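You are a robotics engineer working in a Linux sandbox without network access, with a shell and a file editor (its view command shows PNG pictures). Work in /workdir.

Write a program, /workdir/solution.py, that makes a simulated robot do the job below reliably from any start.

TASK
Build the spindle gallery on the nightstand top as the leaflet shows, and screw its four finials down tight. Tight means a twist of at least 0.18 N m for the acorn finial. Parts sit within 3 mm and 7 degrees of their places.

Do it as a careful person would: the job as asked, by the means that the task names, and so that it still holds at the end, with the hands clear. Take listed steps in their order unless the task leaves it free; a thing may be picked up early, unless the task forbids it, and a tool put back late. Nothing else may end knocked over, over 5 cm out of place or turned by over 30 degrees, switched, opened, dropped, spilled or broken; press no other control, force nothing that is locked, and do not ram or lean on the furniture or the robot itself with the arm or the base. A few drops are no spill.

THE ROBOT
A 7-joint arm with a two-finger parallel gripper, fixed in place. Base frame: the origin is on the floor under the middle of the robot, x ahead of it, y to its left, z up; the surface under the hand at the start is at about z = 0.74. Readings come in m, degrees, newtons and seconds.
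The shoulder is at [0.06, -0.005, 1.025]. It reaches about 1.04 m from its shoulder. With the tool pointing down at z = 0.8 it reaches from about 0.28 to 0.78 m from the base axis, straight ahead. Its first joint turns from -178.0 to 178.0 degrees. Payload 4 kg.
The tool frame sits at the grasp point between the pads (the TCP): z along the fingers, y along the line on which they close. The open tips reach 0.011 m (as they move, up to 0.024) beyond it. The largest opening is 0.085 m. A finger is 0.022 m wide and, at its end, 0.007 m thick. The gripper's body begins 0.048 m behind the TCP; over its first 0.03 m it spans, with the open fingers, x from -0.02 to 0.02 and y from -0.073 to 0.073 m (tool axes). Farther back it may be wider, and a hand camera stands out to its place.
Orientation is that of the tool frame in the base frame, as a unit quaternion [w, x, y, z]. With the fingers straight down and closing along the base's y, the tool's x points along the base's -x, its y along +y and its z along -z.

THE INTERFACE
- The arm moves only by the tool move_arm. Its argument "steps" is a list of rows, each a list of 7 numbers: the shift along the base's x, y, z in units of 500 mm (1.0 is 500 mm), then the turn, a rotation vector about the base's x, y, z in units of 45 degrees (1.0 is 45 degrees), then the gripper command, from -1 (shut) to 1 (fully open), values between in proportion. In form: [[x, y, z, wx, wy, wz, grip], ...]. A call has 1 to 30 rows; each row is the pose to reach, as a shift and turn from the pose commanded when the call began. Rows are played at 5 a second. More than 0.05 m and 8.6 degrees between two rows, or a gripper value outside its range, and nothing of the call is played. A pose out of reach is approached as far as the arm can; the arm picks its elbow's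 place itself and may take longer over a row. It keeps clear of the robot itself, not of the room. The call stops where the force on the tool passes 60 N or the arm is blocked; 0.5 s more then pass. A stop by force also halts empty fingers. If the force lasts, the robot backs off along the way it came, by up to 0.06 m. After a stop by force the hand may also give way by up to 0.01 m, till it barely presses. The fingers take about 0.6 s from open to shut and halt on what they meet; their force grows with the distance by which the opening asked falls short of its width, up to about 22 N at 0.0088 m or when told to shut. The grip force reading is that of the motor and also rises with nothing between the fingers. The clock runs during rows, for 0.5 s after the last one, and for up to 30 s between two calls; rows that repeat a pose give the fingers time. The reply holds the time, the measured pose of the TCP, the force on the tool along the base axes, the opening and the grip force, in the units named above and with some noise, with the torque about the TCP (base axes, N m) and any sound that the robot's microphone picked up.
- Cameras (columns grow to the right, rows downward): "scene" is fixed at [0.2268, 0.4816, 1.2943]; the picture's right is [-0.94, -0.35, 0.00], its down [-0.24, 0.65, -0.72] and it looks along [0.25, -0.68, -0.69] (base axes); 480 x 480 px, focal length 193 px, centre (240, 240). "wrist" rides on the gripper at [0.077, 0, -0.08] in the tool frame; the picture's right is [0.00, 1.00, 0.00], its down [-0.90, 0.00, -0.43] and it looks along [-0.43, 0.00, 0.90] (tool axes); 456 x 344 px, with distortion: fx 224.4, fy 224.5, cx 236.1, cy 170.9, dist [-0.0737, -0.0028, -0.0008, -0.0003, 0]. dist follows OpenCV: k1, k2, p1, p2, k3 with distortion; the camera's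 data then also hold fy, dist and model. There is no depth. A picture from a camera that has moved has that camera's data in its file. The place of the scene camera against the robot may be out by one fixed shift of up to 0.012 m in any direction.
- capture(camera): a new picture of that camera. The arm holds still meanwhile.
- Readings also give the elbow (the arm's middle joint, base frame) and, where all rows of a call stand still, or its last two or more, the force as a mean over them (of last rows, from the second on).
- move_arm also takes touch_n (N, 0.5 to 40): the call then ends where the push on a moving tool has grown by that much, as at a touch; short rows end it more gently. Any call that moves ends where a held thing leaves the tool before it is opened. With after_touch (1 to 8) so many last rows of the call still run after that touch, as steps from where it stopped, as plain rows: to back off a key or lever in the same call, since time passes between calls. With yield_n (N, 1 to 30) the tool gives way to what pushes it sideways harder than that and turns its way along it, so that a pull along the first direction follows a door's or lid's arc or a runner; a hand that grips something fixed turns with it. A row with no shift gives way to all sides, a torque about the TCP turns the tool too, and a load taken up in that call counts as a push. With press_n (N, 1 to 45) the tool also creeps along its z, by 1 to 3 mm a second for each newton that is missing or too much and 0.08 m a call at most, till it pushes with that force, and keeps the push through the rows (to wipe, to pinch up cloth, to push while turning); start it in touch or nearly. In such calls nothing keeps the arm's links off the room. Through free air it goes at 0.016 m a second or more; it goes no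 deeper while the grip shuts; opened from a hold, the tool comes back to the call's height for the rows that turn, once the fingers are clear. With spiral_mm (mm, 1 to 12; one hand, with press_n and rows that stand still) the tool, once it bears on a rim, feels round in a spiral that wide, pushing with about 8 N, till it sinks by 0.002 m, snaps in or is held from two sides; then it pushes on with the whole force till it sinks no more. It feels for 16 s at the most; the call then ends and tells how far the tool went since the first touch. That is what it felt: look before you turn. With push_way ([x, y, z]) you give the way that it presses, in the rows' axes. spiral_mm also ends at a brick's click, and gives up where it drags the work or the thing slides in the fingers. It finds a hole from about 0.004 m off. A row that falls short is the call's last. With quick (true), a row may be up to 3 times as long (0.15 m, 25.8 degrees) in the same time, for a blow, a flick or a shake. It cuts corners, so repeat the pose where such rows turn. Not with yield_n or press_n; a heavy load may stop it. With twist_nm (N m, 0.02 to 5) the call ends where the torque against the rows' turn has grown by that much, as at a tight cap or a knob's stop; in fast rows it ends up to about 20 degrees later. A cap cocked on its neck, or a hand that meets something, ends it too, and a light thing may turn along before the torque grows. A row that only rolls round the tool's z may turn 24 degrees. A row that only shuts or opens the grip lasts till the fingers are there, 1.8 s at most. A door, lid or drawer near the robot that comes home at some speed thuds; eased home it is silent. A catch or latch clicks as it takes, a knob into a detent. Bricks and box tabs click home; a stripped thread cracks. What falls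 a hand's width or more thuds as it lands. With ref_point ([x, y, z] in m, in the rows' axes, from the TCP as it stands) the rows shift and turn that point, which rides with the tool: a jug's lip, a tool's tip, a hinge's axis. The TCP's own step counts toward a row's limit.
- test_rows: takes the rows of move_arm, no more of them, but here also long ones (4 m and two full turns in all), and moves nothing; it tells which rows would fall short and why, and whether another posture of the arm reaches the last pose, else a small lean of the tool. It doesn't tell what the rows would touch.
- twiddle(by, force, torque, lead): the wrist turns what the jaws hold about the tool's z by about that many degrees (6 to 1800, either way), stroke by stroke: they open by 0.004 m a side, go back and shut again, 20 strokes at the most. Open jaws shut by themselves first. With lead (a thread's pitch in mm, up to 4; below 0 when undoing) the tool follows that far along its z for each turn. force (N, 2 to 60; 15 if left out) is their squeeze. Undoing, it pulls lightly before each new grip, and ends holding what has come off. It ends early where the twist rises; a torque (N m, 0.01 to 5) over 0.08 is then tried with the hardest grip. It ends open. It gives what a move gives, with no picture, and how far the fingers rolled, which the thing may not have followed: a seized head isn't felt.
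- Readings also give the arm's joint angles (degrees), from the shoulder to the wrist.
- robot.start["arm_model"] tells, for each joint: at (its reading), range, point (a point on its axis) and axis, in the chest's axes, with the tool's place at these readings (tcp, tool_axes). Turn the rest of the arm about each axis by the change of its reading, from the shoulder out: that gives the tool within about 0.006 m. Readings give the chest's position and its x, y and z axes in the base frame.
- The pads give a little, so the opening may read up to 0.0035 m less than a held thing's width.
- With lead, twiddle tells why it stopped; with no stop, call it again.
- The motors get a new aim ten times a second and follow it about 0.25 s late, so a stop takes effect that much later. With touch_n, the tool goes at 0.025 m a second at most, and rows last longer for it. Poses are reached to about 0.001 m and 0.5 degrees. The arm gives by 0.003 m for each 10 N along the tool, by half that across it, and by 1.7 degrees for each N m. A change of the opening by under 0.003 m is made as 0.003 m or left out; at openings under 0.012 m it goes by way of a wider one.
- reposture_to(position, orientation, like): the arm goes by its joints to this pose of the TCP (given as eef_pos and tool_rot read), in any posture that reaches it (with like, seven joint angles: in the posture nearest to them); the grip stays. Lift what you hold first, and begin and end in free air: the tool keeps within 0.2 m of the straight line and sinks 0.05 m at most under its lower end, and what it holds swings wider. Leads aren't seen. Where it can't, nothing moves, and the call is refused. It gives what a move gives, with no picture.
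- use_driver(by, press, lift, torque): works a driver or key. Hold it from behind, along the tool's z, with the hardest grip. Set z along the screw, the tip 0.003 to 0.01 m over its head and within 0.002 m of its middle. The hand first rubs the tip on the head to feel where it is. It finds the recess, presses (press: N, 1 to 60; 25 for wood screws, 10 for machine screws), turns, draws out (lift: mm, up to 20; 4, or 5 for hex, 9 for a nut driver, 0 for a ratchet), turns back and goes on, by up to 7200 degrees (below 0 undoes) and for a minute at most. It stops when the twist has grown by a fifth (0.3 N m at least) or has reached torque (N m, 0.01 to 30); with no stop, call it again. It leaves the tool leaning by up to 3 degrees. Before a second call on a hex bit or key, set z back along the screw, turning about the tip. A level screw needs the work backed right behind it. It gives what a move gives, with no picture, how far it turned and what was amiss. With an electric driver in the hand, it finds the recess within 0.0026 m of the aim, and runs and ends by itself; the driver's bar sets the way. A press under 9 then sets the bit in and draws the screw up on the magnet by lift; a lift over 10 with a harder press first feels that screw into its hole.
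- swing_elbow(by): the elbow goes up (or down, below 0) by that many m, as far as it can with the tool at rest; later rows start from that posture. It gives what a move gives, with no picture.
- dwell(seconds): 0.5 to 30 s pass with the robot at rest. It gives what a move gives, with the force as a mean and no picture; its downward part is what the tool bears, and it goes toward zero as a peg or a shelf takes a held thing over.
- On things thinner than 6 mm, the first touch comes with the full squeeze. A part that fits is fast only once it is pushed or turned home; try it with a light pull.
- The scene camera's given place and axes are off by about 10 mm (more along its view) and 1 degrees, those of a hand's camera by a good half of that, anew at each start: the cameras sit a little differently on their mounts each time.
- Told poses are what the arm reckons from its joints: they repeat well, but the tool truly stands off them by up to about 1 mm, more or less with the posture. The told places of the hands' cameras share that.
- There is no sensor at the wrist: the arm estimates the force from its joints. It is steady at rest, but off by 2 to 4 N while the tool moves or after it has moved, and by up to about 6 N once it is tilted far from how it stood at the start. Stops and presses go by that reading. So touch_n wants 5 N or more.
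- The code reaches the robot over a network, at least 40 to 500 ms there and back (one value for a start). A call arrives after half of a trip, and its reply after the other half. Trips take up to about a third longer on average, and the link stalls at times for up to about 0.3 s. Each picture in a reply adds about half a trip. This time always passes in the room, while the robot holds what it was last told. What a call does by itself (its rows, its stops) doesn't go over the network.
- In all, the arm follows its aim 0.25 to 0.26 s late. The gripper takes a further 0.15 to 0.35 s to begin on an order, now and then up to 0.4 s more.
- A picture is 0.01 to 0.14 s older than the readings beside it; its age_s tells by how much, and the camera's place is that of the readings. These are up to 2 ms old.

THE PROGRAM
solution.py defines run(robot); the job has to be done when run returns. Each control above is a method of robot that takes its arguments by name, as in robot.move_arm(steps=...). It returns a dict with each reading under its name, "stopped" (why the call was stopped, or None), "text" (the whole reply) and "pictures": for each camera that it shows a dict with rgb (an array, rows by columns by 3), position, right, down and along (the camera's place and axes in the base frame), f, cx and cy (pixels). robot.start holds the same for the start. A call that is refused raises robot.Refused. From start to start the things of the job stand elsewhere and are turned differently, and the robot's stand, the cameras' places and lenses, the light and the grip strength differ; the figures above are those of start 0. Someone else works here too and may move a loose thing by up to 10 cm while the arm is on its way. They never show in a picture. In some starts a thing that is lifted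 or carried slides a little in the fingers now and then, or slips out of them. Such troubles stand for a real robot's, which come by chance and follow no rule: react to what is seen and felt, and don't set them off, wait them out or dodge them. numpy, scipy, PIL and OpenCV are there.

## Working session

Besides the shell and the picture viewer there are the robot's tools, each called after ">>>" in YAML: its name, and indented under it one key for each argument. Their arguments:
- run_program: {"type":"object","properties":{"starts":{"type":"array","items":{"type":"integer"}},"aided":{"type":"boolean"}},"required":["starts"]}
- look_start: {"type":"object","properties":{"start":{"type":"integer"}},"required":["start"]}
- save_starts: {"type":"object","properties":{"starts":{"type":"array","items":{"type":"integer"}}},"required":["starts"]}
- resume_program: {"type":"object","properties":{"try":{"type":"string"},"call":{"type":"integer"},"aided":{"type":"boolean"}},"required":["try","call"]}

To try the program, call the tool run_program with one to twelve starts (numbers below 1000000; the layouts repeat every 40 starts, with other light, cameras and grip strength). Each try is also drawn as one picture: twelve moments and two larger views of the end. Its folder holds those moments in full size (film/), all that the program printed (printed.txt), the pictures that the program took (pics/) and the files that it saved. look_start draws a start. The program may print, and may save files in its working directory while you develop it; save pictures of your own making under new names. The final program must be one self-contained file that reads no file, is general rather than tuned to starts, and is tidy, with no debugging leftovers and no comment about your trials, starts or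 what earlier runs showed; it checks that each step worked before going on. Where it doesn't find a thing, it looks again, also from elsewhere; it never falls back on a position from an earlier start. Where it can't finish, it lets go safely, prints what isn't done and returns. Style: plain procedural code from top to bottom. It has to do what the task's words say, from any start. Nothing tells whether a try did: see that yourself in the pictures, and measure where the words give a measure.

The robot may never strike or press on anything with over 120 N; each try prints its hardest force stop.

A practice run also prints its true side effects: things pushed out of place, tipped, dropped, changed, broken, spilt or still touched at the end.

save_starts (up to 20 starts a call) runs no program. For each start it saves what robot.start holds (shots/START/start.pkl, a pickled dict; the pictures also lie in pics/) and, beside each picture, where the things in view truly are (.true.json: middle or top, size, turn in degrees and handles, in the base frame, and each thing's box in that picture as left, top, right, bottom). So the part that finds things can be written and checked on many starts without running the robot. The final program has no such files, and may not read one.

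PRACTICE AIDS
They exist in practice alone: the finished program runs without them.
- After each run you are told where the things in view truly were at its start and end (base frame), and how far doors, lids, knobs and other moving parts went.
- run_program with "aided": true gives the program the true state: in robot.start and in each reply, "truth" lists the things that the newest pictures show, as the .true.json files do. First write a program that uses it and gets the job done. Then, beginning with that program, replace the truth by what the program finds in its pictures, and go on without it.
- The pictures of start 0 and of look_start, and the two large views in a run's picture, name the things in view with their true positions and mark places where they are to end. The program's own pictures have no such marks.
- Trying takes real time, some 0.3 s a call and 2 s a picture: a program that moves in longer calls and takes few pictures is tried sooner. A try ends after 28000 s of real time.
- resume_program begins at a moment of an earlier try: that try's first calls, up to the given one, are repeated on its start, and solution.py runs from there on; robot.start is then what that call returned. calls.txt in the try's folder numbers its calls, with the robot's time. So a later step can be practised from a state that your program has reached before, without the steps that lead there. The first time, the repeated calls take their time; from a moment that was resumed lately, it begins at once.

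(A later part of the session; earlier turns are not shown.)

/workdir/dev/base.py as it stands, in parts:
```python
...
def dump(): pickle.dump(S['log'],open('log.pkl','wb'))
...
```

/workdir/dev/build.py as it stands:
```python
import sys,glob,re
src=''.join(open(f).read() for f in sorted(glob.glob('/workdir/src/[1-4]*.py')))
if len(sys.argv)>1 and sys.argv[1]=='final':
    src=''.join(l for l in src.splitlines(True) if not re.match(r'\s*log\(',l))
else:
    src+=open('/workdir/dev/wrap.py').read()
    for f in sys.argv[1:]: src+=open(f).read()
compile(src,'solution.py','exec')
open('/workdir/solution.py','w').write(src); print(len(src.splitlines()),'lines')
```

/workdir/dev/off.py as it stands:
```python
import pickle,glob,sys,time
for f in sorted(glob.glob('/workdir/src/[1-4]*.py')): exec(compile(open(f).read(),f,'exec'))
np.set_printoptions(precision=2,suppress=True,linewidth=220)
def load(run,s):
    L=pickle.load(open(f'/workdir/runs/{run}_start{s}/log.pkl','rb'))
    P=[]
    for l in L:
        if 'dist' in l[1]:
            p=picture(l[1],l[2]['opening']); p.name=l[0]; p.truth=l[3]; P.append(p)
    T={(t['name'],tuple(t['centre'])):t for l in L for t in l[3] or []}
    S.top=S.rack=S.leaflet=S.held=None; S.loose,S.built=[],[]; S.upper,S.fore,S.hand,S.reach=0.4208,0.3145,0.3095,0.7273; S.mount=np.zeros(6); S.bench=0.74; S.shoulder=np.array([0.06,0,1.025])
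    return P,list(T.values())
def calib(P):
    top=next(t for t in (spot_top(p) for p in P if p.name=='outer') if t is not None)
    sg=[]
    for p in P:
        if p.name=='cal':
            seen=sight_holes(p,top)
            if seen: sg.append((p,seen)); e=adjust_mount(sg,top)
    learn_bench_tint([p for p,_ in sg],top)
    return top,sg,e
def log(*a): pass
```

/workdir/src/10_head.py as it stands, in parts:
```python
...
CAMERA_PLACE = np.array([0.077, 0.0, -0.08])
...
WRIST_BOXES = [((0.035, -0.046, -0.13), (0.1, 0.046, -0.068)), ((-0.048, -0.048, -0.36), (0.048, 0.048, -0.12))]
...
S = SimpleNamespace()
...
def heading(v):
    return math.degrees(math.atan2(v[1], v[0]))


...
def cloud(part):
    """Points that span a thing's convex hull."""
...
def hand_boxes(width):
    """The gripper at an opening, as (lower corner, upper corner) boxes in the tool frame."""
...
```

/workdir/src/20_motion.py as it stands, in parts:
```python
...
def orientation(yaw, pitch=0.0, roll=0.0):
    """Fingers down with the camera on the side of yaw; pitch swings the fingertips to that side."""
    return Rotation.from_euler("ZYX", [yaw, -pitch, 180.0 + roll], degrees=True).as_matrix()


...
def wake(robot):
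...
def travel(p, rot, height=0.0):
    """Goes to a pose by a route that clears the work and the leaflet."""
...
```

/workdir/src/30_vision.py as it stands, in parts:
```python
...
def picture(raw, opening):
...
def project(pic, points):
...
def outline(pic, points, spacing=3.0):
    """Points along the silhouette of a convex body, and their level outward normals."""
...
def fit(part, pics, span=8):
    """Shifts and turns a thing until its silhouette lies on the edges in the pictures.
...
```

```bash
cd /workdir && grep -v -e '] post \[' -e '] finial \[' runs/017_start10/log.txt | cut -c1-200 | head -150
```

```text
[c18 p7] mount [ 6.5  -3.25 -0.48 -1.01 -8.13  8.88] 0.0904 0.741
[c38 p17] leaflet 0.807
[c38 p17] long rail (0.516 0.000881)
[c38 p17] short rail (0.713 0.000525)
[c38 p17] short rail (0.853 0.000455)
[c38 p17] survey {'post': 0, 'spindle': 0, 'long rail': 0, 'short rail': 0, 'finial': 0}
[c38 p17] STEP (post (-0.135 0.072) 0 0.018) 62.9
[c40 p18] sight post 0.612 0.475 [ 1.23 -0.68  0.  ] 0
[c45 p18] gripped post (0.011 20 0 0.0356) 0.0216 [0.37 0.07 0.36]
[c46 p19] in hand None [-0.25 -0.23 45.36]
[c50 p20] in hand [-0.26  0.26  0.  ] [-0.25 -0.23 45.36]
[c50 p20] sight top 0.966 0.234 [-4.67 -0.2   0.  ] -0.139
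[c50 p20] holes ([-1.16  3.92] [-1.21  3.94] [-1.07  3.83])
[c53 p20] probe [0. 0.] [-0.14 -0.11  0.16] stopped in row 8: the force on the tool changed by as much as was asked; the commanded pose now lies on the row's line, as far along as the tool got (0.7 -0
[c59 p20] probe [1.2 0. ] [-0.19  0.11 -0.04] stopped in row 9: the force on the tool changed by as much as was asked; the commanded pose now lies on the row's line, as far along as the tool got (1.6 
[c65 p20] probe [0.6  1.04] [-0.36  0.31 -0.04] stopped in row 7: the force on the tool changed by as much as was asked; the commanded pose now lies on the row's line, as far along as the tool got (1.
[c68 p20] probe [-0.6   1.04] [-0.01 -0.61  0.36] stopped in row 8: the force on the tool changed by as much as was asked; the commanded pose now lies on the row's line, as far along as the tool got (
[c74 p20] probe [-1.2  0. ] [ 0.02 -0.94  0.06] stopped in row 8: the force on the tool changed by as much as was asked; the commanded pose now lies on the row's line, as far along as the tool got (2.
[c77 p20] probe [-0.6  -1.04] [0.09 0.36 0.26] stopped in row 8: the force on the tool changed by as much as was asked; the commanded pose now lies on the row's line, as far along as the tool got (2.1
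[c81 p20] probe [ 0.6  -1.04] [-0.37  0.39 -0.04] stopped in row 8: the force on the tool changed by as much as was asked; the commanded pose now lies on the row's line, as far along as the tool got (
[c84 p20] probe [2.3 0. ] [ 0.64 -0.41 -4.24] None (5.1 -0.8 1.5)
[c86 p20] seated [ 2.86  0.79 -0.44] None (1.8 1.1 9.8)
[c89 p21] STEP (post (0.135 0.072) 0 0.018) 145.5
[c91 p22] sight post 1 0.348 [ 0.79 -1.74  0.  ] 0
[c96 p22] gripped post (0.0107 20 0 0.0356) 0.022 [ 0.3  -0.19 -0.21]
[c97 p23] in hand [-0.78  0.55  0.  ] [-0.29 -0.38 44.79]
[c101 p24] in hand [-0.02  0.01 -0.  ] [-1.07  0.17 44.79]
[c101 p24] sight top 0.92 0.232 [0.99 0.92 0.  ] 0.17
[c101 p24] holes ([0.01 4.04] [0.08 4.15] [-0.08  4.22])
[c103 p24] probe [0. 0.] [-0.13 -0.11  0.18] stopped in row 8: the force on the tool changed by as much as was asked; the commanded pose now lies on the row's line, as far along as the tool got (2.8 -
[c109 p24] probe [1.2 0. ] [-0.03 -0.08 -0.12] stopped in row 7: the force on the tool changed by as much as was asked; the commanded pose now lies on the row's line, as far along as the tool got (1.7
[c112 p24] probe [0.6  1.04] [0.09 0.24 0.08] stopped in row 7: the force on the tool changed by as much as was asked; the commanded pose now lies on the row's line, as far along as the tool got (2.6 
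[c115 p24] probe [-0.6   1.04] [ 0.19 -0.29 -0.02] stopped in row 7: the force on the tool changed by as much as was asked; the commanded pose now lies on the row's line, as far along as the tool got 
[c118 p24] probe [-1.2  0. ] [ 0.17 -0.04  0.18] stopped in row 7: the force on the tool changed by as much as was asked; the commanded pose now lies on the row's line, as far along as the tool got (1
[c121 p24] probe [-0.6  -1.04] [-0.16 -0.06 -0.02] stopped in row 8: the force on the tool changed by as much as was asked; the commanded pose now lies on the row's line, as far along as the tool got 
[c127 p24] probe [ 0.6  -1.04] [-0.45  0.86  0.18] stopped in row 8: the force on the tool changed by as much as was asked; the commanded pose now lies on the row's line, as far along as the tool got 
[c130 p24] probe [2.3 0. ] [ 0.27 -0.16 -4.52] None (1.8 0.8 2)
[c132 p24] seated [ 2.67  0.09 -0.52] None (0.7 -0.1 6.2)
[c135 p25] STEP (post (-0.135 -0.072) 0 0.018) 212.0
[c137 p26] sight post 0.973 0.455 [ 0.26 -1.09  0.  ] 0
[c141 p26] gripped post (0.00903 300 0 0.0356) 0.0216 [-0.4  -0.12  0.35]
[c142 p27] in hand [-1.55  0.72 -0.  ] [ 0.01 -0.36 45.35]
[c146 p28] in hand [ 0.14 -0.15  0.  ] [-1.54  0.36 45.35]
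[c146 p28] sight top 0.951 0.238 [ 2.21 -2.09  0.  ] 0.103
[c146 p28] holes ([-1.4   0.03] [-1.47  0.04])
[c148 p28] probe [0. 0.] [ 0.34  0.37 -5.35] None (2.1 -0.3 0.8)
[c150 p28] seated [ 0.14  0.17 -0.55] stopped in row 12: the force on the tool changed by as much as was asked; the commanded pose now lies on the row's line, as far along as the tool got (3.5 -0.4 3.
[c153 p29] STEP (post (0.135 -0.072) 0 0.018) 245.4
[c155 p30] sight post 0.96 0.354 [0.78 1.33 0.  ] 0
[c159 p30] gripped post (0.0404 340 0 0.0356) 0.0212 [ 0.   -0.38  0.12]
[c160 p31] in hand [-0.52  0.55 -0.  ] [-0.09 -0.09 45.12]
[c164 p32] in hand [-0.02  0.02 -0.  ] [-0.61  0.46 45.12]
[c164 p32] sight top 1 0.201 [1.5  0.87 0.  ] -0.0471
[c164 p32] holes ([-0.3   0.29] [-0.18  0.42])
[c166 p32] probe [0. 0.] [ 0.26 -0.05 -4.48] None (1.6 1.4 0.9)
[c168 p32] seated [0.06 0.15 0.62] stopped in row 12: the force on the tool changed by as much as was asked; the commanded pose now lies on the row's line, as far along as the tool got (2.4 -1.4 1.1)
[c171 p33] STEP (spindle (-0.09 0.072) 0 0.0115) 279.2
[c173 p34] sight rack 1 0.168 [-0.99 -0.36  0.  ] -0.0651
[c183 p34] gripped spindle (0.00811 50 0 0.027) 0.0128 [-0.46  0.72  0.3 ]
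[c188 p36] sight top 1 0.263 [-3.68  1.4   0.  ] -0.281
[c188 p36] holes ([-0.27  2.28] [-0.37  2.51] [-0.44  2.65] [-0.03  2.1 ])
[c193 p36] probe [0. 0.] [-0.18 -0.34 -0.04] stopped in row 8: the force on the tool changed by as much as was asked; the commanded pose now lies on the row's line, as far along as the tool got (0.9 0
[c197 p36] probe [1.2 0. ] [ 1.22 -1.03 -6.54] stopped in row 13: the force on the tool changed by as much as was asked; the commanded pose now lies on the row's line, as far along as the tool got (2.
[c200 p37] STEP (spindle (-0.045 0.072) 0 0.0115) 318.7
[c202 p38] sight rack 1 0.148 [-0.04  0.08  0.  ] -0.00944
[c212 p38] gripped spindle (0.00808 50 0 0.027) 0.0128 [-0.49  0.39 -0.21]
[c217 p40] sight top 0.93 0.22 [ 0.43 -0.28  0.  ] -0.216
[c217 p40] holes ([-0.93  1.57] [-1.08  2.05] [-1.05  2.68])
[c219 p40] probe [0. 0.] [ 1.03  0.17 -6.99] None (3.8 1.4 3.3)
[c222 p41] STEP (spindle (0 0.072) 0 0.0115) 348.4
[c224 p42] sight rack 1 0.145 [-0.59 -0.46  0.  ] -0.0261
[c232 p42] gripped spindle (0.00808 50 0 0.027) 0.0128 [ 0.17 -0.18 -0.2 ]
[c237 p44] sight top 0.837 0.183 [ 0.84 -0.27  0.  ] 0.333
[c237 p44] holes ([-0.7   1.43] [-0.69  1.52] [-0.83  1.75])
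[c240 p44] probe [0. 0.] [ 0.82  0.19 -6.27] stopped in row 13: the force on the tool changed by as much as was asked; the commanded pose now lies on the row's line, as far along as the tool got (1.8 
[c243 p45] STEP (spindle (0.045 0.072) 0 0.0115) 378.9
[c245 p46] sight rack 0.889 0.249 [-1.61  0.55  0.  ] 0.0307
[c252 p46] gripped spindle (0.00833 40 0 0.027) 0.0128 [0.14 0.1  0.21]
[c257 p48] sight top 0.933 0.444 [0.89 0.77 0.  ] 0.0468
[c257 p48] holes ([-0.12  1.26] [-0.21  1.37])
[c259 p48] probe [0. 0.] [-0.21 -0.06 -7.81] None (-0.9 -0.5 4.1)
[c262 p49] STEP (spindle (0.09 0.072) 0 0.0115) 407.1
[c264 p50] sight rack 1 0.155 [1.93 0.07 0.  ] -0.0048
[c274 p50] gripped spindle (0.00808 50 0 0.027) 0.0128 [-0.53 -0.04 -0.  ]
[c279 p52] sight top 0.977 0.542 [0.27 0.66 0.  ] -0.302
[c279 p52] holes ([0.3  1.95])
[c281 p52] probe [0. 0.] [ 0.18 -0.3  -0.22] stopped in row 8: the force on the tool changed by as much as was asked; the commanded pose now lies on the row's line, as far along as the tool got (1.8 -
[c284 p52] probe [1.2 0. ] [-0.42 -0.09 -0.12] stopped in row 8: the force on the tool changed by as much as was asked; the commanded pose now lies on the row's line, as far along as the tool got (2.8
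[c289 p52] probe [0.6  1.04] [ 0.51 -0.05 -6.52] stopped in row 13: the force on the tool changed by as much as was asked; the commanded pose now lies on the row's line, as far along as the tool got (
[c292 p53] STEP (spindle (-0.135 0.024) 0 0.0115) 449.8
[c294 p54] sight rack 0.987 0.186 [-0.19 -0.76  0.  ] 0.0109
[c298 p54] gripped spindle (0.00808 50 0 0.027) 0.0128 [-0.01  0.39  0.14]
[c303 p56] sight top 0.966 0.255 [-1.14 -2.23  0.  ] 0.517
[c303 p56] holes ([-1.1  0.5])
[c306 p56] probe [0. 0.] [ 0.07  0.25 -6.65] None (-0.3 -0.7 5.2)
[c309 p57] STEP (spindle (-0.135 -0.024) 0 0.0115) 477.5
[c311 p58] sight rack 0.83 0.238 [-2.35  0.87  0.  ] -0.157
[c318 p58] gripped spindle (0.00831 40 0 0.027) 0.0128 [ 0.44 -0.22 -0.56]
[c323 p60] sight top 0.891 0.295 [ 0.94 -0.37  0.  ] 0.24
[c323 p60] holes ([-1.38  0.24])
[c325 p60] probe [0. 0.] [-0.31  0.5  -0.13] stopped in row 8: the force on the tool changed by as much as was asked; the commanded pose now lies on the row's line, as far along as the tool got (0.9 -
[c329 p60] probe [1.2 0. ] [ 0.16  0.25 -0.33] stopped in row 8: the force on the tool changed by as much as was asked; the commanded pose now lies on the row's line, as far along as the tool got (2.4
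[c335 p60] probe [0.6  1.04] [ 0.37 -0.97 -0.33] stopped in row 8: the force on the tool changed by as much as was asked; the commanded pose now lies on the row's line, as far along as the tool got (1
[c338 p60] probe [-0.6   1.04] [-0.09  0.49 -0.23] stopped in row 8: the force on the tool changed by as much as was asked; the commanded pose now lies on the row's line, as far along as the tool got 
[c344 p60] probe [-1.2  0. ] [-1.07  1.05 -2.63] stopped in row 9: the force on the tool changed by as much as was asked; the commanded pose now lies on the row's line, as far along as the tool got (0
[c348 p60] probe [-0.6  -1.04] [-0.39 -0.03 -6.63] None (-1.8 -1 5.5)
[c351 p61] STEP (spindle (0.135 0.024) 0 0.0115) 531.9
[c353 p62] sight rack 0.851 0.281 [ 1.91 -0.91  0.  ] 0.139
[c363 p62] gripped spindle (0.00801 50 0 0.027) 0.0128 [-0.1   0.63  0.26]
[c368 p64] sight top 1 0.208 [0.37 0.42 0.  ] 0.0524
[c368 p64] holes ([3.19 0.85] [-0.22  0.59])
[c370 p64] probe [0. 0.] [ 0.55 -0.08 -5.7 ] stopped in row 13: the force on the tool changed by as much as was asked; the commanded pose now lies on the row's line, as far along as the tool got (2.6 
[c373 p65] STEP (spindle (0.135 -0.024) 0 0.0115) 563.7
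[c375 p66] sight rack 0.733 0.285 [-1.9  -1.28  0.  ] -0.372
[c381 p66] gripped spindle (0.0222 50 0 0.027) 0.0128 [-0.11  0.29  0.46]
[c386 p68] sight top 1 0.159 [0.71 0.05 0.  ] -0.211
[c386 p68] holes ([-0.17  0.09])
[c388 p68] probe [0. 0.] [0.4  0.06 0.42] stopped in row 7: the force on the tool changed by as much as was asked; the commanded pose now lies on the row's line, as far along as the tool got (1.9 -0.9
[c391 p68] probe [1.2 0. ] [-0.5  -0.41  0.22] stopped in row 6: the force on the tool changed by as much as was asked; the commanded pose now lies on the row's line, as far along as the tool got (1.7
[c395 p68] probe [0.6  1.04] [0.52 0.21 0.32] stopped in row 7: the force on the tool changed by as much as was asked; the commanded pose now lies on the row's line, as far along as the tool got (1.3 
[c399 p68] probe [-0.6   1.04] [-0.08  0.49  0.42] stopped in row 7: the force on the tool changed by as much as was asked; the commanded pose now lies on the row's line, as far along as the tool got 
[c404 p68] probe [-1.2  0. ] [ 0.1  -0.26  0.62] stopped in row 7: the force on the tool changed by as much as was asked; the commanded pose now lies on the row's line, as far along as the tool got (2
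[c407 p68] probe [-0.6  -1.04] [0.08 0.41 0.32] stopped in row 6: the force on the tool changed by as much as was asked; the commanded pose now lies on the row's line, as far along as the tool got (2.
[c410 p68] probe [ 0.6  -1.04] [-0.32 -0.16  0.42] stopped in row 8: the force on the tool changed by as much as was asked; the commanded pose now lies on the row's line, as far along as the tool got 
[c414 p68] probe [2.3 0. ] [-0.4   0.21  0.52] stopped in row 6: the force on the tool changed by as much as was asked; the commanded pose now lies on the row's line, as far along as the tool got (-0.
[c417 p68] probe [1.86 1.35] [0.07 0.65 0.32] stopped in row 7: the force on the tool changed by as much as was asked; the commanded pose now lies on the row's line, as far along as the tool got (0.6 
[c420 p68] probe [0.71 2.19] [ 0.23 -0.14  0.52] stopped in row 7: the force on the tool changed by as much as was asked; the commanded pose now lies on the row's line, as far along as the tool got (1
[c423 p68] probe [-0.71  2.19] [ 0.05 -0.26  0.42] stopped in row 6: the force on the tool changed by as much as was asked; the commanded pose now lies on the row's line, as far along as the tool got 
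[c426 p68] probe [-1.86  1.35] [-0.51  0.98 -0.68] stopped in row 8: the force on the tool changed by as much as was asked; the commanded pose now lies on the row's line, as far along as the tool got 
[c431 p68] probe [-2.3  0. ] [-0.4  -0.08 -6.18] stopped in row 13: the force on the tool changed by as much as was asked; the commanded pose now lies on the row's line, as far along as the tool got (
[c434 p69] STEP (long rail (0 0.072) 0 0.068) 646.9
[c436 p70] sight long rail 0.941 0.224 [ 1.33 -4.05  0.  ] -0.0822
[c439 p70] TROUBLE something is in the way at a long rail
[c459 p80] leaflet 0.799
[c459 p80] long rail (0.553 0.000785)
[c459 p80] short rail (0.769 0.000541)
[c459 p80] short rail (0.882 0.000478)
[c459 p80] survey {'post': 0, 'spindle': 0, 'long rail': 0, 'short rail': 0, 'finial': 0}
[c461 p81] sight long rail 0.902 0.211 [ 1.52 -1.86  0.  ] -0.143
[c464 p81] TROUBLE something is in the way at a long rail
[c484 p91] leaflet 0.801
[c484 p91] long rail (0.5 0.000803)
[c484 p91] short rail (0.783 0.000535)
[c484 p91] short rail (0.881 0.000461)
[c484 p91] survey {'post': 0, 'spindle': 0, 'long rail': 0, 'short rail': 0, 'finial': 0}
[c486 p92] sight long rail 0.887 0.211 [ 1.54 -2.32  0.  ] -0.0997
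[c489 p92] TROUBLE something is in the way at a long rail
[c490 p92] END 758.4 cpu 38.9
```

```bash
cd /workdir && for s in 25 5 12; do echo == $s; grep -v -e '] post \[' -e '] finial \[' runs/017_start$s/log.txt | cut -c1-160 | tail -n 25 | head -12; done
```

```text
== 25
[c83 p26] sight post 0.958 0.344 [-0.63 -0.41  0.  ] 0
[c87 p26] gripped post (0.0132 350 0 0.0356) 0.0212 [ 0.16 -0.22  0.18]
[c88 p27] in hand [-0.11  0.25  0.  ] [-0.21 -0.36 45.17]
[c92 p28] in hand [0.06 0.01 0.  ] [-0.33 -0.11 45.18]
[c92 p28] sight top 0.766 0.284 [-3.49  1.48  0.  ] -0.542
[c92 p28] holes ()
[c97 p28] probe [0. 0.] [-0.15  0.04  0.66] stopped in row 9: the force on the tool changed by as much as was asked; the commanded pose now lies on the row's li
[c100 p28] probe [1.2 0. ] [-0.15 -0.05  0.66] stopped in row 8: the force on the tool changed by as much as was asked; the commanded pose now lies on the row's
[c103 p28] probe [0.6  1.04] [0.27 0.53 0.46] stopped in row 7: the force on the tool changed by as much as was asked; the commanded pose now lies on the row's 
[c108 p28] probe [-0.6   1.04] [-0.13  0.02  0.66] stopped in row 8: the force on the tool changed by as much as was asked; the commanded pose now lies on the r
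[c112 p28] probe [-1.2  0. ] [-0.46 -0.58  0.66] stopped in row 7: the force on the tool changed by as much as was asked; the commanded pose now lies on the row
[c115 p28] probe [-0.6  -1.04] [0.12 0.35 0.66] stopped in row 8: the force on the tool changed by as much as was asked; the commanded pose now lies on the row'
== 5
[c61 p22] sight post 0.955 0.409 [ 1.64 -0.7   0.  ] 0
[c65 p22] gripped post (0.048 20 0 0.0356) 0.0221 [-0.19  0.15 -0.04]
[c66 p23] in hand [-0.68  0.32  0.  ] [ 0.28 -0.13 44.96]
[c70 p24] in hand [-0.05 -0.03 -0.  ] [-0.4   0.19 44.96]
[c70 p24] sight top 0.898 0.322 [-1.49 -1.06  0.  ] 0.0644
[c70 p24] holes ([0.03 4.19] [0.13 4.21])
[c72 p24] probe [0. 0.] [0.14 0.   0.07] stopped in row 7: the force on the tool changed by as much as was asked; the commanded pose now lies on the row's line,
[c77 p24] probe [1.2 0. ] [ 0.01 -0.26  0.07] stopped in row 8: the force on the tool changed by as much as was asked; the commanded pose now lies on the row's 
[c83 p24] probe [0.6  1.04] [ 0.21 -0.48  0.07] stopped in row 8: the force on the tool changed by as much as was asked; the commanded pose now lies on the row'
[c89 p24] probe [-0.6   1.04] [ 0.63 -0.41  0.07] stopped in row 7: the force on the tool changed by as much as was asked; the commanded pose now lies on the ro
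[c95 p24] probe [-1.2  0. ] [-0.54 -0.13 -0.03] stopped in row 8: the force on the tool changed by as much as was asked; the commanded pose now lies on the row'
[c99 p24] probe [-0.6  -1.04] [-0.04 -0.31 -0.13] stopped in row 8: the force on the tool changed by as much as was asked; the commanded pose now lies on the ro
== 12
[c120 p30] sight post 0.957 0.34 [0.03 0.86 0.  ] 0
[c129 p30] gripped post (0.0573 20 0 0.0356) 0.0216 [-0.17 -0.03  0.73]
[c130 p31] in hand [0.07 0.13 0.01] [-4.74  0.03 45.41]
[c134 p32] in hand [-0.04  0.03 -0.01] [-4.67  0.16 45.42]
[c134 p32] sight top 1 0.265 [-2.2  -4.83  0.  ] 0.354
[c134 p32] holes ()
[c139 p32] probe [0. 0.] [-0.62 -0.02  1.04] stopped in row 7: the force on the tool changed by as much as was asked; the commanded pose now lies on the row's l
[c142 p32] probe [1.2 0. ] [0.07 0.26 1.14] stopped in row 7: the force on the tool changed by as much as was asked; the commanded pose now lies on the row's li
[c147 p32] probe [0.6  1.04] [0.2  0.18 1.34] stopped in row 7: the force on the tool changed by as much as was asked; the commanded pose now lies on the row's 
[c152 p32] probe [-0.6   1.04] [0.   0.2  1.24] stopped in row 6: the force on the tool changed by as much as was asked; the commanded pose now lies on the row'
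[c158 p32] probe [-1.2  0. ] [-0.02 -0.6   1.34] stopped in row 7: the force on the tool changed by as much as was asked; the commanded pose now lies on the row
[c161 p32] probe [-0.6  -1.04] [-0.24 -0.12  1.24] stopped in row 6: the force on the tool changed by as much as was asked; the commanded pose now lies on the r
```

```bash
cd /workdir && cat >> dev/off.py <<'E'
_C={}
def pics_of(run):
    if run not in _C: _C[run]=pickle.load(open(glob.glob(f'/workdir/runs/{run}/pics.pkl')[0],'rb'))
    return _C[run]
def get(run,i,state=None):
    import copy
    L=pics_of(run); e=L[i]; raw=dict(e['raw']); raw['rgb']=cv2.imdecode(raw['png'],1)
    vars(S).update(copy.deepcopy(L[i if state is None else state]['state'])); p=picture(raw,e['opening']); p.truth=e['truth']; return p
def draw(p,things=(),sc=2,gam=0.8,label=''):
    im=cv2.resize((255*(p.rgb[...,::-1]/255)**gam).astype('u1'),None,fx=sc,fy=sc,interpolation=cv2.INTER_CUBIC)
    for t in things:
        for u in project(p,outline(p,cloud(t))[0]): cv2.circle(im,tuple(int(round(v)) for v in np.clip((u+0.5)*sc-0.5,-9,9999)),1,(255,0,255),-1)
    cv2.putText(im,label,(3,14),0,0.5,(0,0,255),1)
    return im
def sheet(ims,nc,out='/workdir/dev/o.png'):
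    H=max(i.shape[0] for i in ims);W=max(i.shape[1] for i in ims)
    ims=[cv2.copyMakeBorder(i,0,H-i.shape[0],0,W-i.shape[1],0) for i in ims]
    while len(ims)%nc: ims.append(ims[0]*0)
    cv2.imwrite(out,np.vstack([np.hstack(ims[i:i+nc]) for i in range(0,len(ims),nc)]))
E
cat > dev/t5.py <<'E'
exec(open('/workdir/dev/off.py').read())
ims=[]
for run,i in (('017_start10',20),('017_start25',28),('017_start12',32),('017_start10',70)):
    p=get(run,i); fit(S.top,[p],10); th=[S.top]
    if i==70: r=[q for q in S.loose if q.kind=='long rail'][0]; fit(r,[p],10); th.append(r)
    ims.append(draw(p,th))
sheet(ims,2)
E
python3 dev/t5.py
```

```text
(no output)
```

View /workdir/dev/o.png

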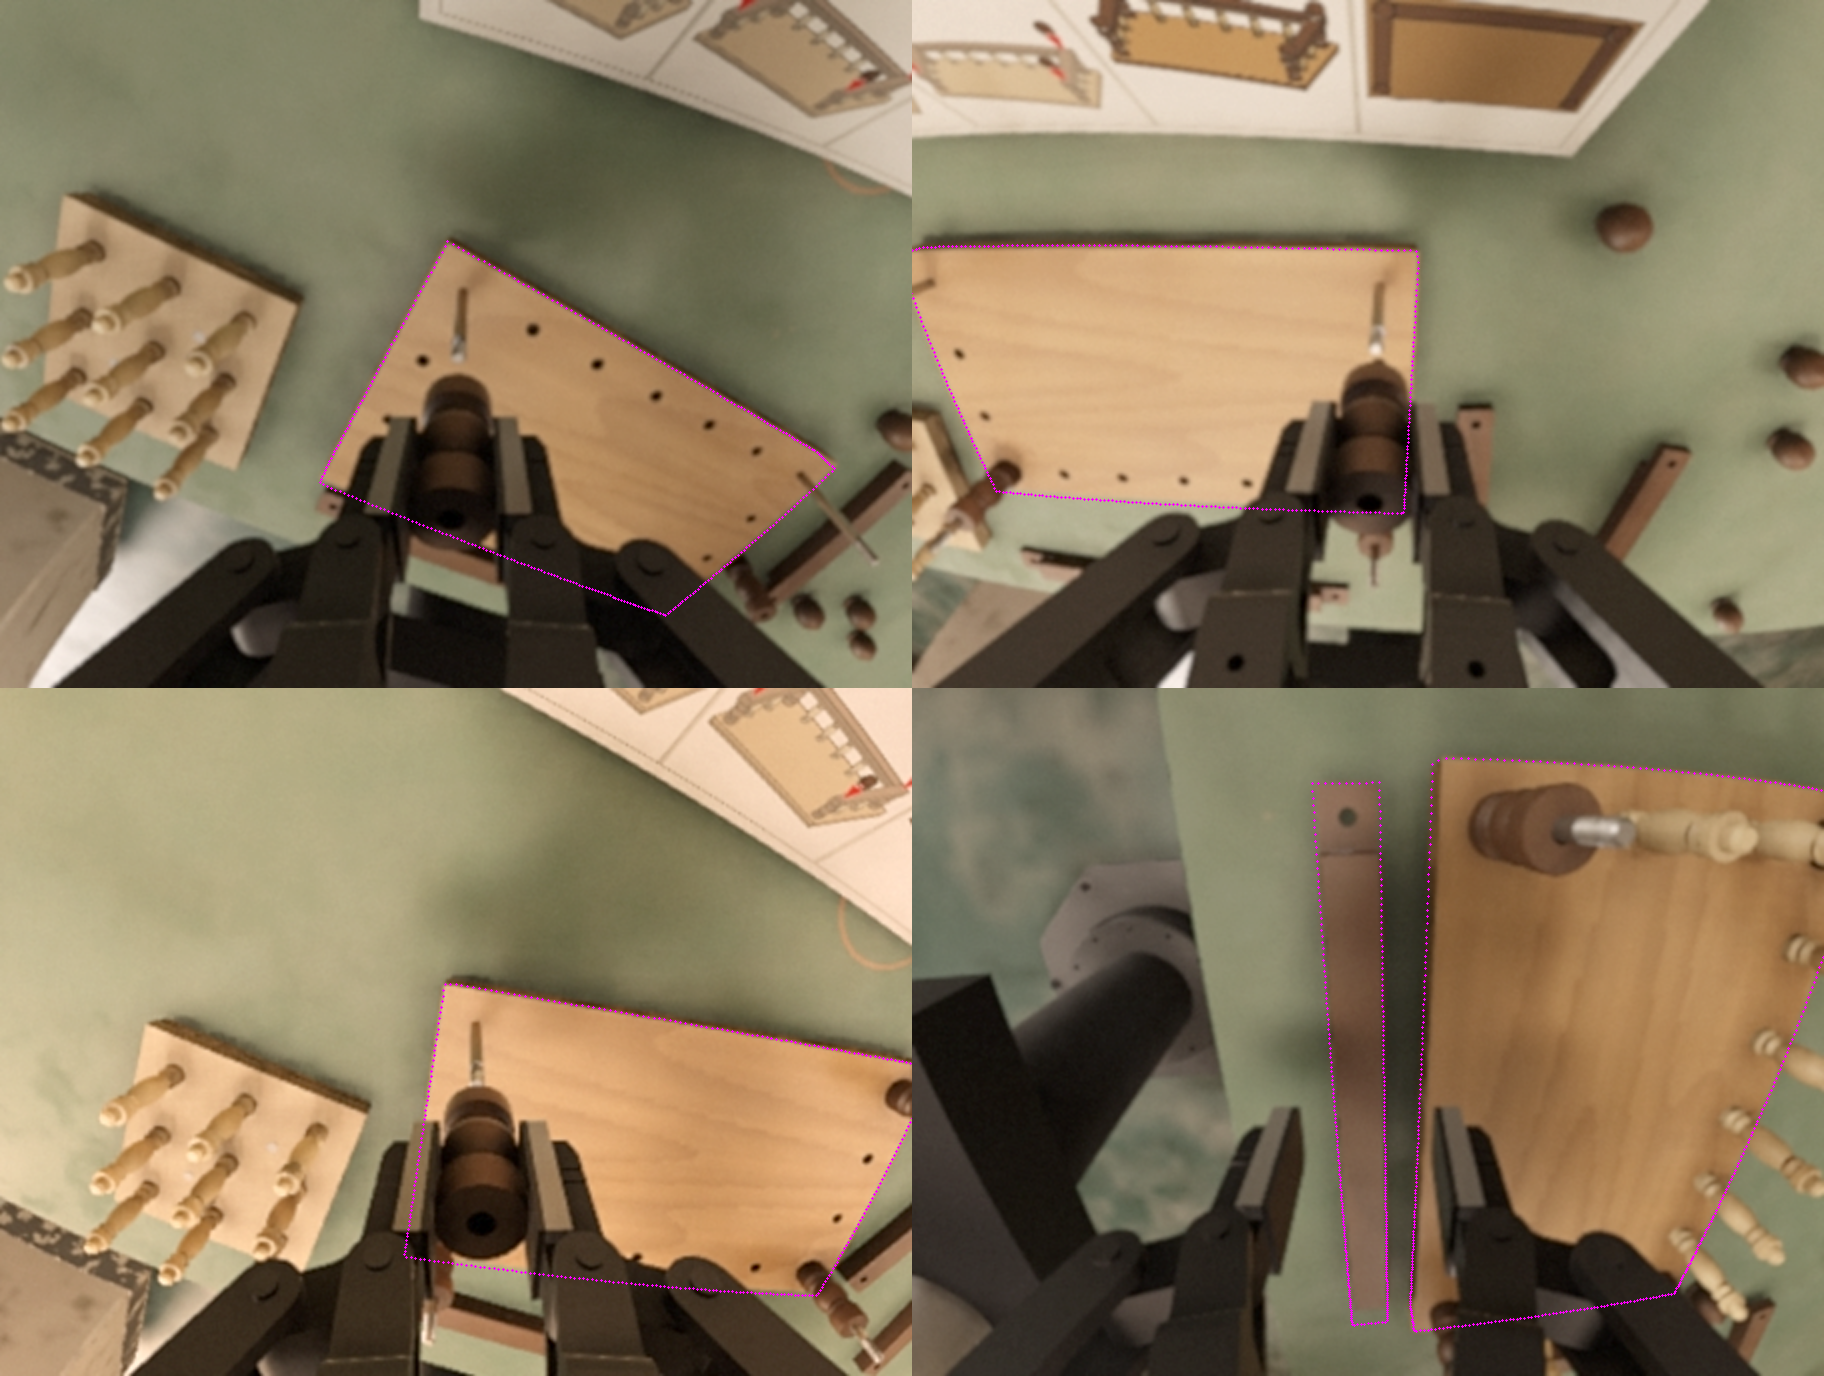

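```bash
cd /workdir && cat > dev/x1.py <<'E'

def _run(robot):
    wake(robot)
    cam=robot.start["pictures"]["scene"]; out=[]
    c=cam["position"]+0.27*np.array(cam["along"])
    for yaw in (0,90,180,270):
        y=heading(cam["right"])+yaw
        p=np.r_[c[:2],cam["position"][2]-0.2]
        travel(p,orientation(y),p[2])
        r=robot.r.capture(camera="scene")["pictures"]["scene"]; out.append((r,S.pos,S.rot))
    pickle.dump(out,open("scene.pkl","wb"))
E
python3 dev/build.py dev/x1.py
```

```text
1121 lines
```

>>> run_program:
  starts: [0]
  aided: true

```text
start 0: the program ran to its end; ended at 32 s after 13 calls; force stops 0; side effects: none; picture: runs/018_start0/film.png
truly, at the start (base frame, m): nightstand top middle [0.492, 0.109, 0.787], turned -94.0 degrees; corner post middle [0.529, -0.34, 0.765], turned 30.0 degrees; corner post middle [0.313, -0.436, 0.765], turned -121.0 degrees; corner post middle [0.277, -0.248, 0.765], turned 37.0 degrees; corner post middle [0.319, -0.071, 0.765], turned 179.0 degrees; turned spindle middle [0.345, 0.42, 0.783], turned -90.0 degrees; turned spindle middle [0.345, 0.375, 0.783], turned -90.0 degrees; turned spindle middle [0.345, 0.33, 0.783], turned -90.0 degrees; turned spindle middle [0.39, 0.42, 0.783], turned -90.0 degrees; turned spindle middle [0.39, 0.375, 0.783], turned -90.0 degrees; turned spindle middle [0.39, 0.33, 0.783], turned -90.0 degrees; turned spindle middle [0.435, 0.42, 0.783], turned -90.0 degrees; turned spindle middle [0.435, 0.375, 0.783], turned -90.0 degrees; turned spindle middle [0.435, 0.33, 0.783], turned -90.0 degrees; long rail middle [0.33, 0.109, 0.748], turned -77.0 degrees; short rail middle [0.433, -0.094, 0.748], turned -2.0 degrees
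truly, at the end (base frame, m): nightstand top middle [0.492, 0.109, 0.787], turned -94.0 degrees; corner post middle [0.529, -0.34, 0.765], turned 30.0 degrees; corner post middle [0.313, -0.436, 0.765], turned -121.0 degrees; corner post middle [0.277, -0.248, 0.765], turned 37.0 degrees; corner post middle [0.319, -0.071, 0.765], turned 179.0 degrees; turned spindle middle [0.345, 0.42, 0.783], turned -90.0 degrees; turned spindle middle [0.345, 0.375, 0.783], turned -90.0 degrees; turned spindle middle [0.345, 0.33, 0.783], turned -90.0 degrees; turned spindle middle [0.39, 0.42, 0.783], turned -90.0 degrees; turned spindle middle [0.39, 0.375, 0.783], turned -90.0 degrees; turned spindle middle [0.39, 0.33, 0.783], turned -90.0 degrees; turned spindle middle [0.435, 0.42, 0.783], turned -90.0 degrees; turned spindle middle [0.435, 0.375, 0.783], turned -90.0 degrees; turned spindle middle [0.435, 0.33, 0.783], turned -90.0 degrees; long rail middle [0.33, 0.109, 0.748], turned -77.0 degrees; short rail middle [0.433, -0.094, 0.748], turned -2.0 degrees
0 built; 0 troubles; [c9 p-1] END 31.4 cpu 0.0608
```

```bash
cd /workdir && cat > dev/t6.py <<'E'
exec(open('/workdir/dev/off.py').read())
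import itertools
ims=[]
for r,p,R in pickle.load(open(sorted(glob.glob('runs/*_start0/scene.pkl'))[-1],'rb')):
    A=np.c_[r['right'],r['down'],r['along']]
    def pr(P):
        d=(P-r['position'])@A; return np.c_[r['cx']+r['f']*d[:,0]/d[:,2],r['cy']+r['f']*d[:,1]/d[:,2]]
    sc=3; im=cv2.resize((255*(r['rgb'][...,::-1]/255)**0.6).astype('u1'),None,fx=sc,fy=sc,interpolation=cv2.INTER_CUBIC)
    for k,(lo,hi) in enumerate([*hand_boxes(0.085),*WRIST_BOXES]):
        C=np.array(list(itertools.product(*zip(lo,hi)))); u=((pr(p+C@R.T)+0.5)*sc).astype('i4')
        cv2.polylines(im,[cv2.convexHull(u)],True,(0,0,255) if k==7 else (0,255,255),1)
    u=((pr((p+R@CAMERA_PLACE)[None])+0.5)*sc).astype(int)[0]; cv2.circle(im,tuple(int(v) for v in u),3,(255,0,0),-1)
    ims.append(im[0:780,330:1110])
sheet(ims,2)
E
python3 dev/t6.py
```

```text
(no output)
```

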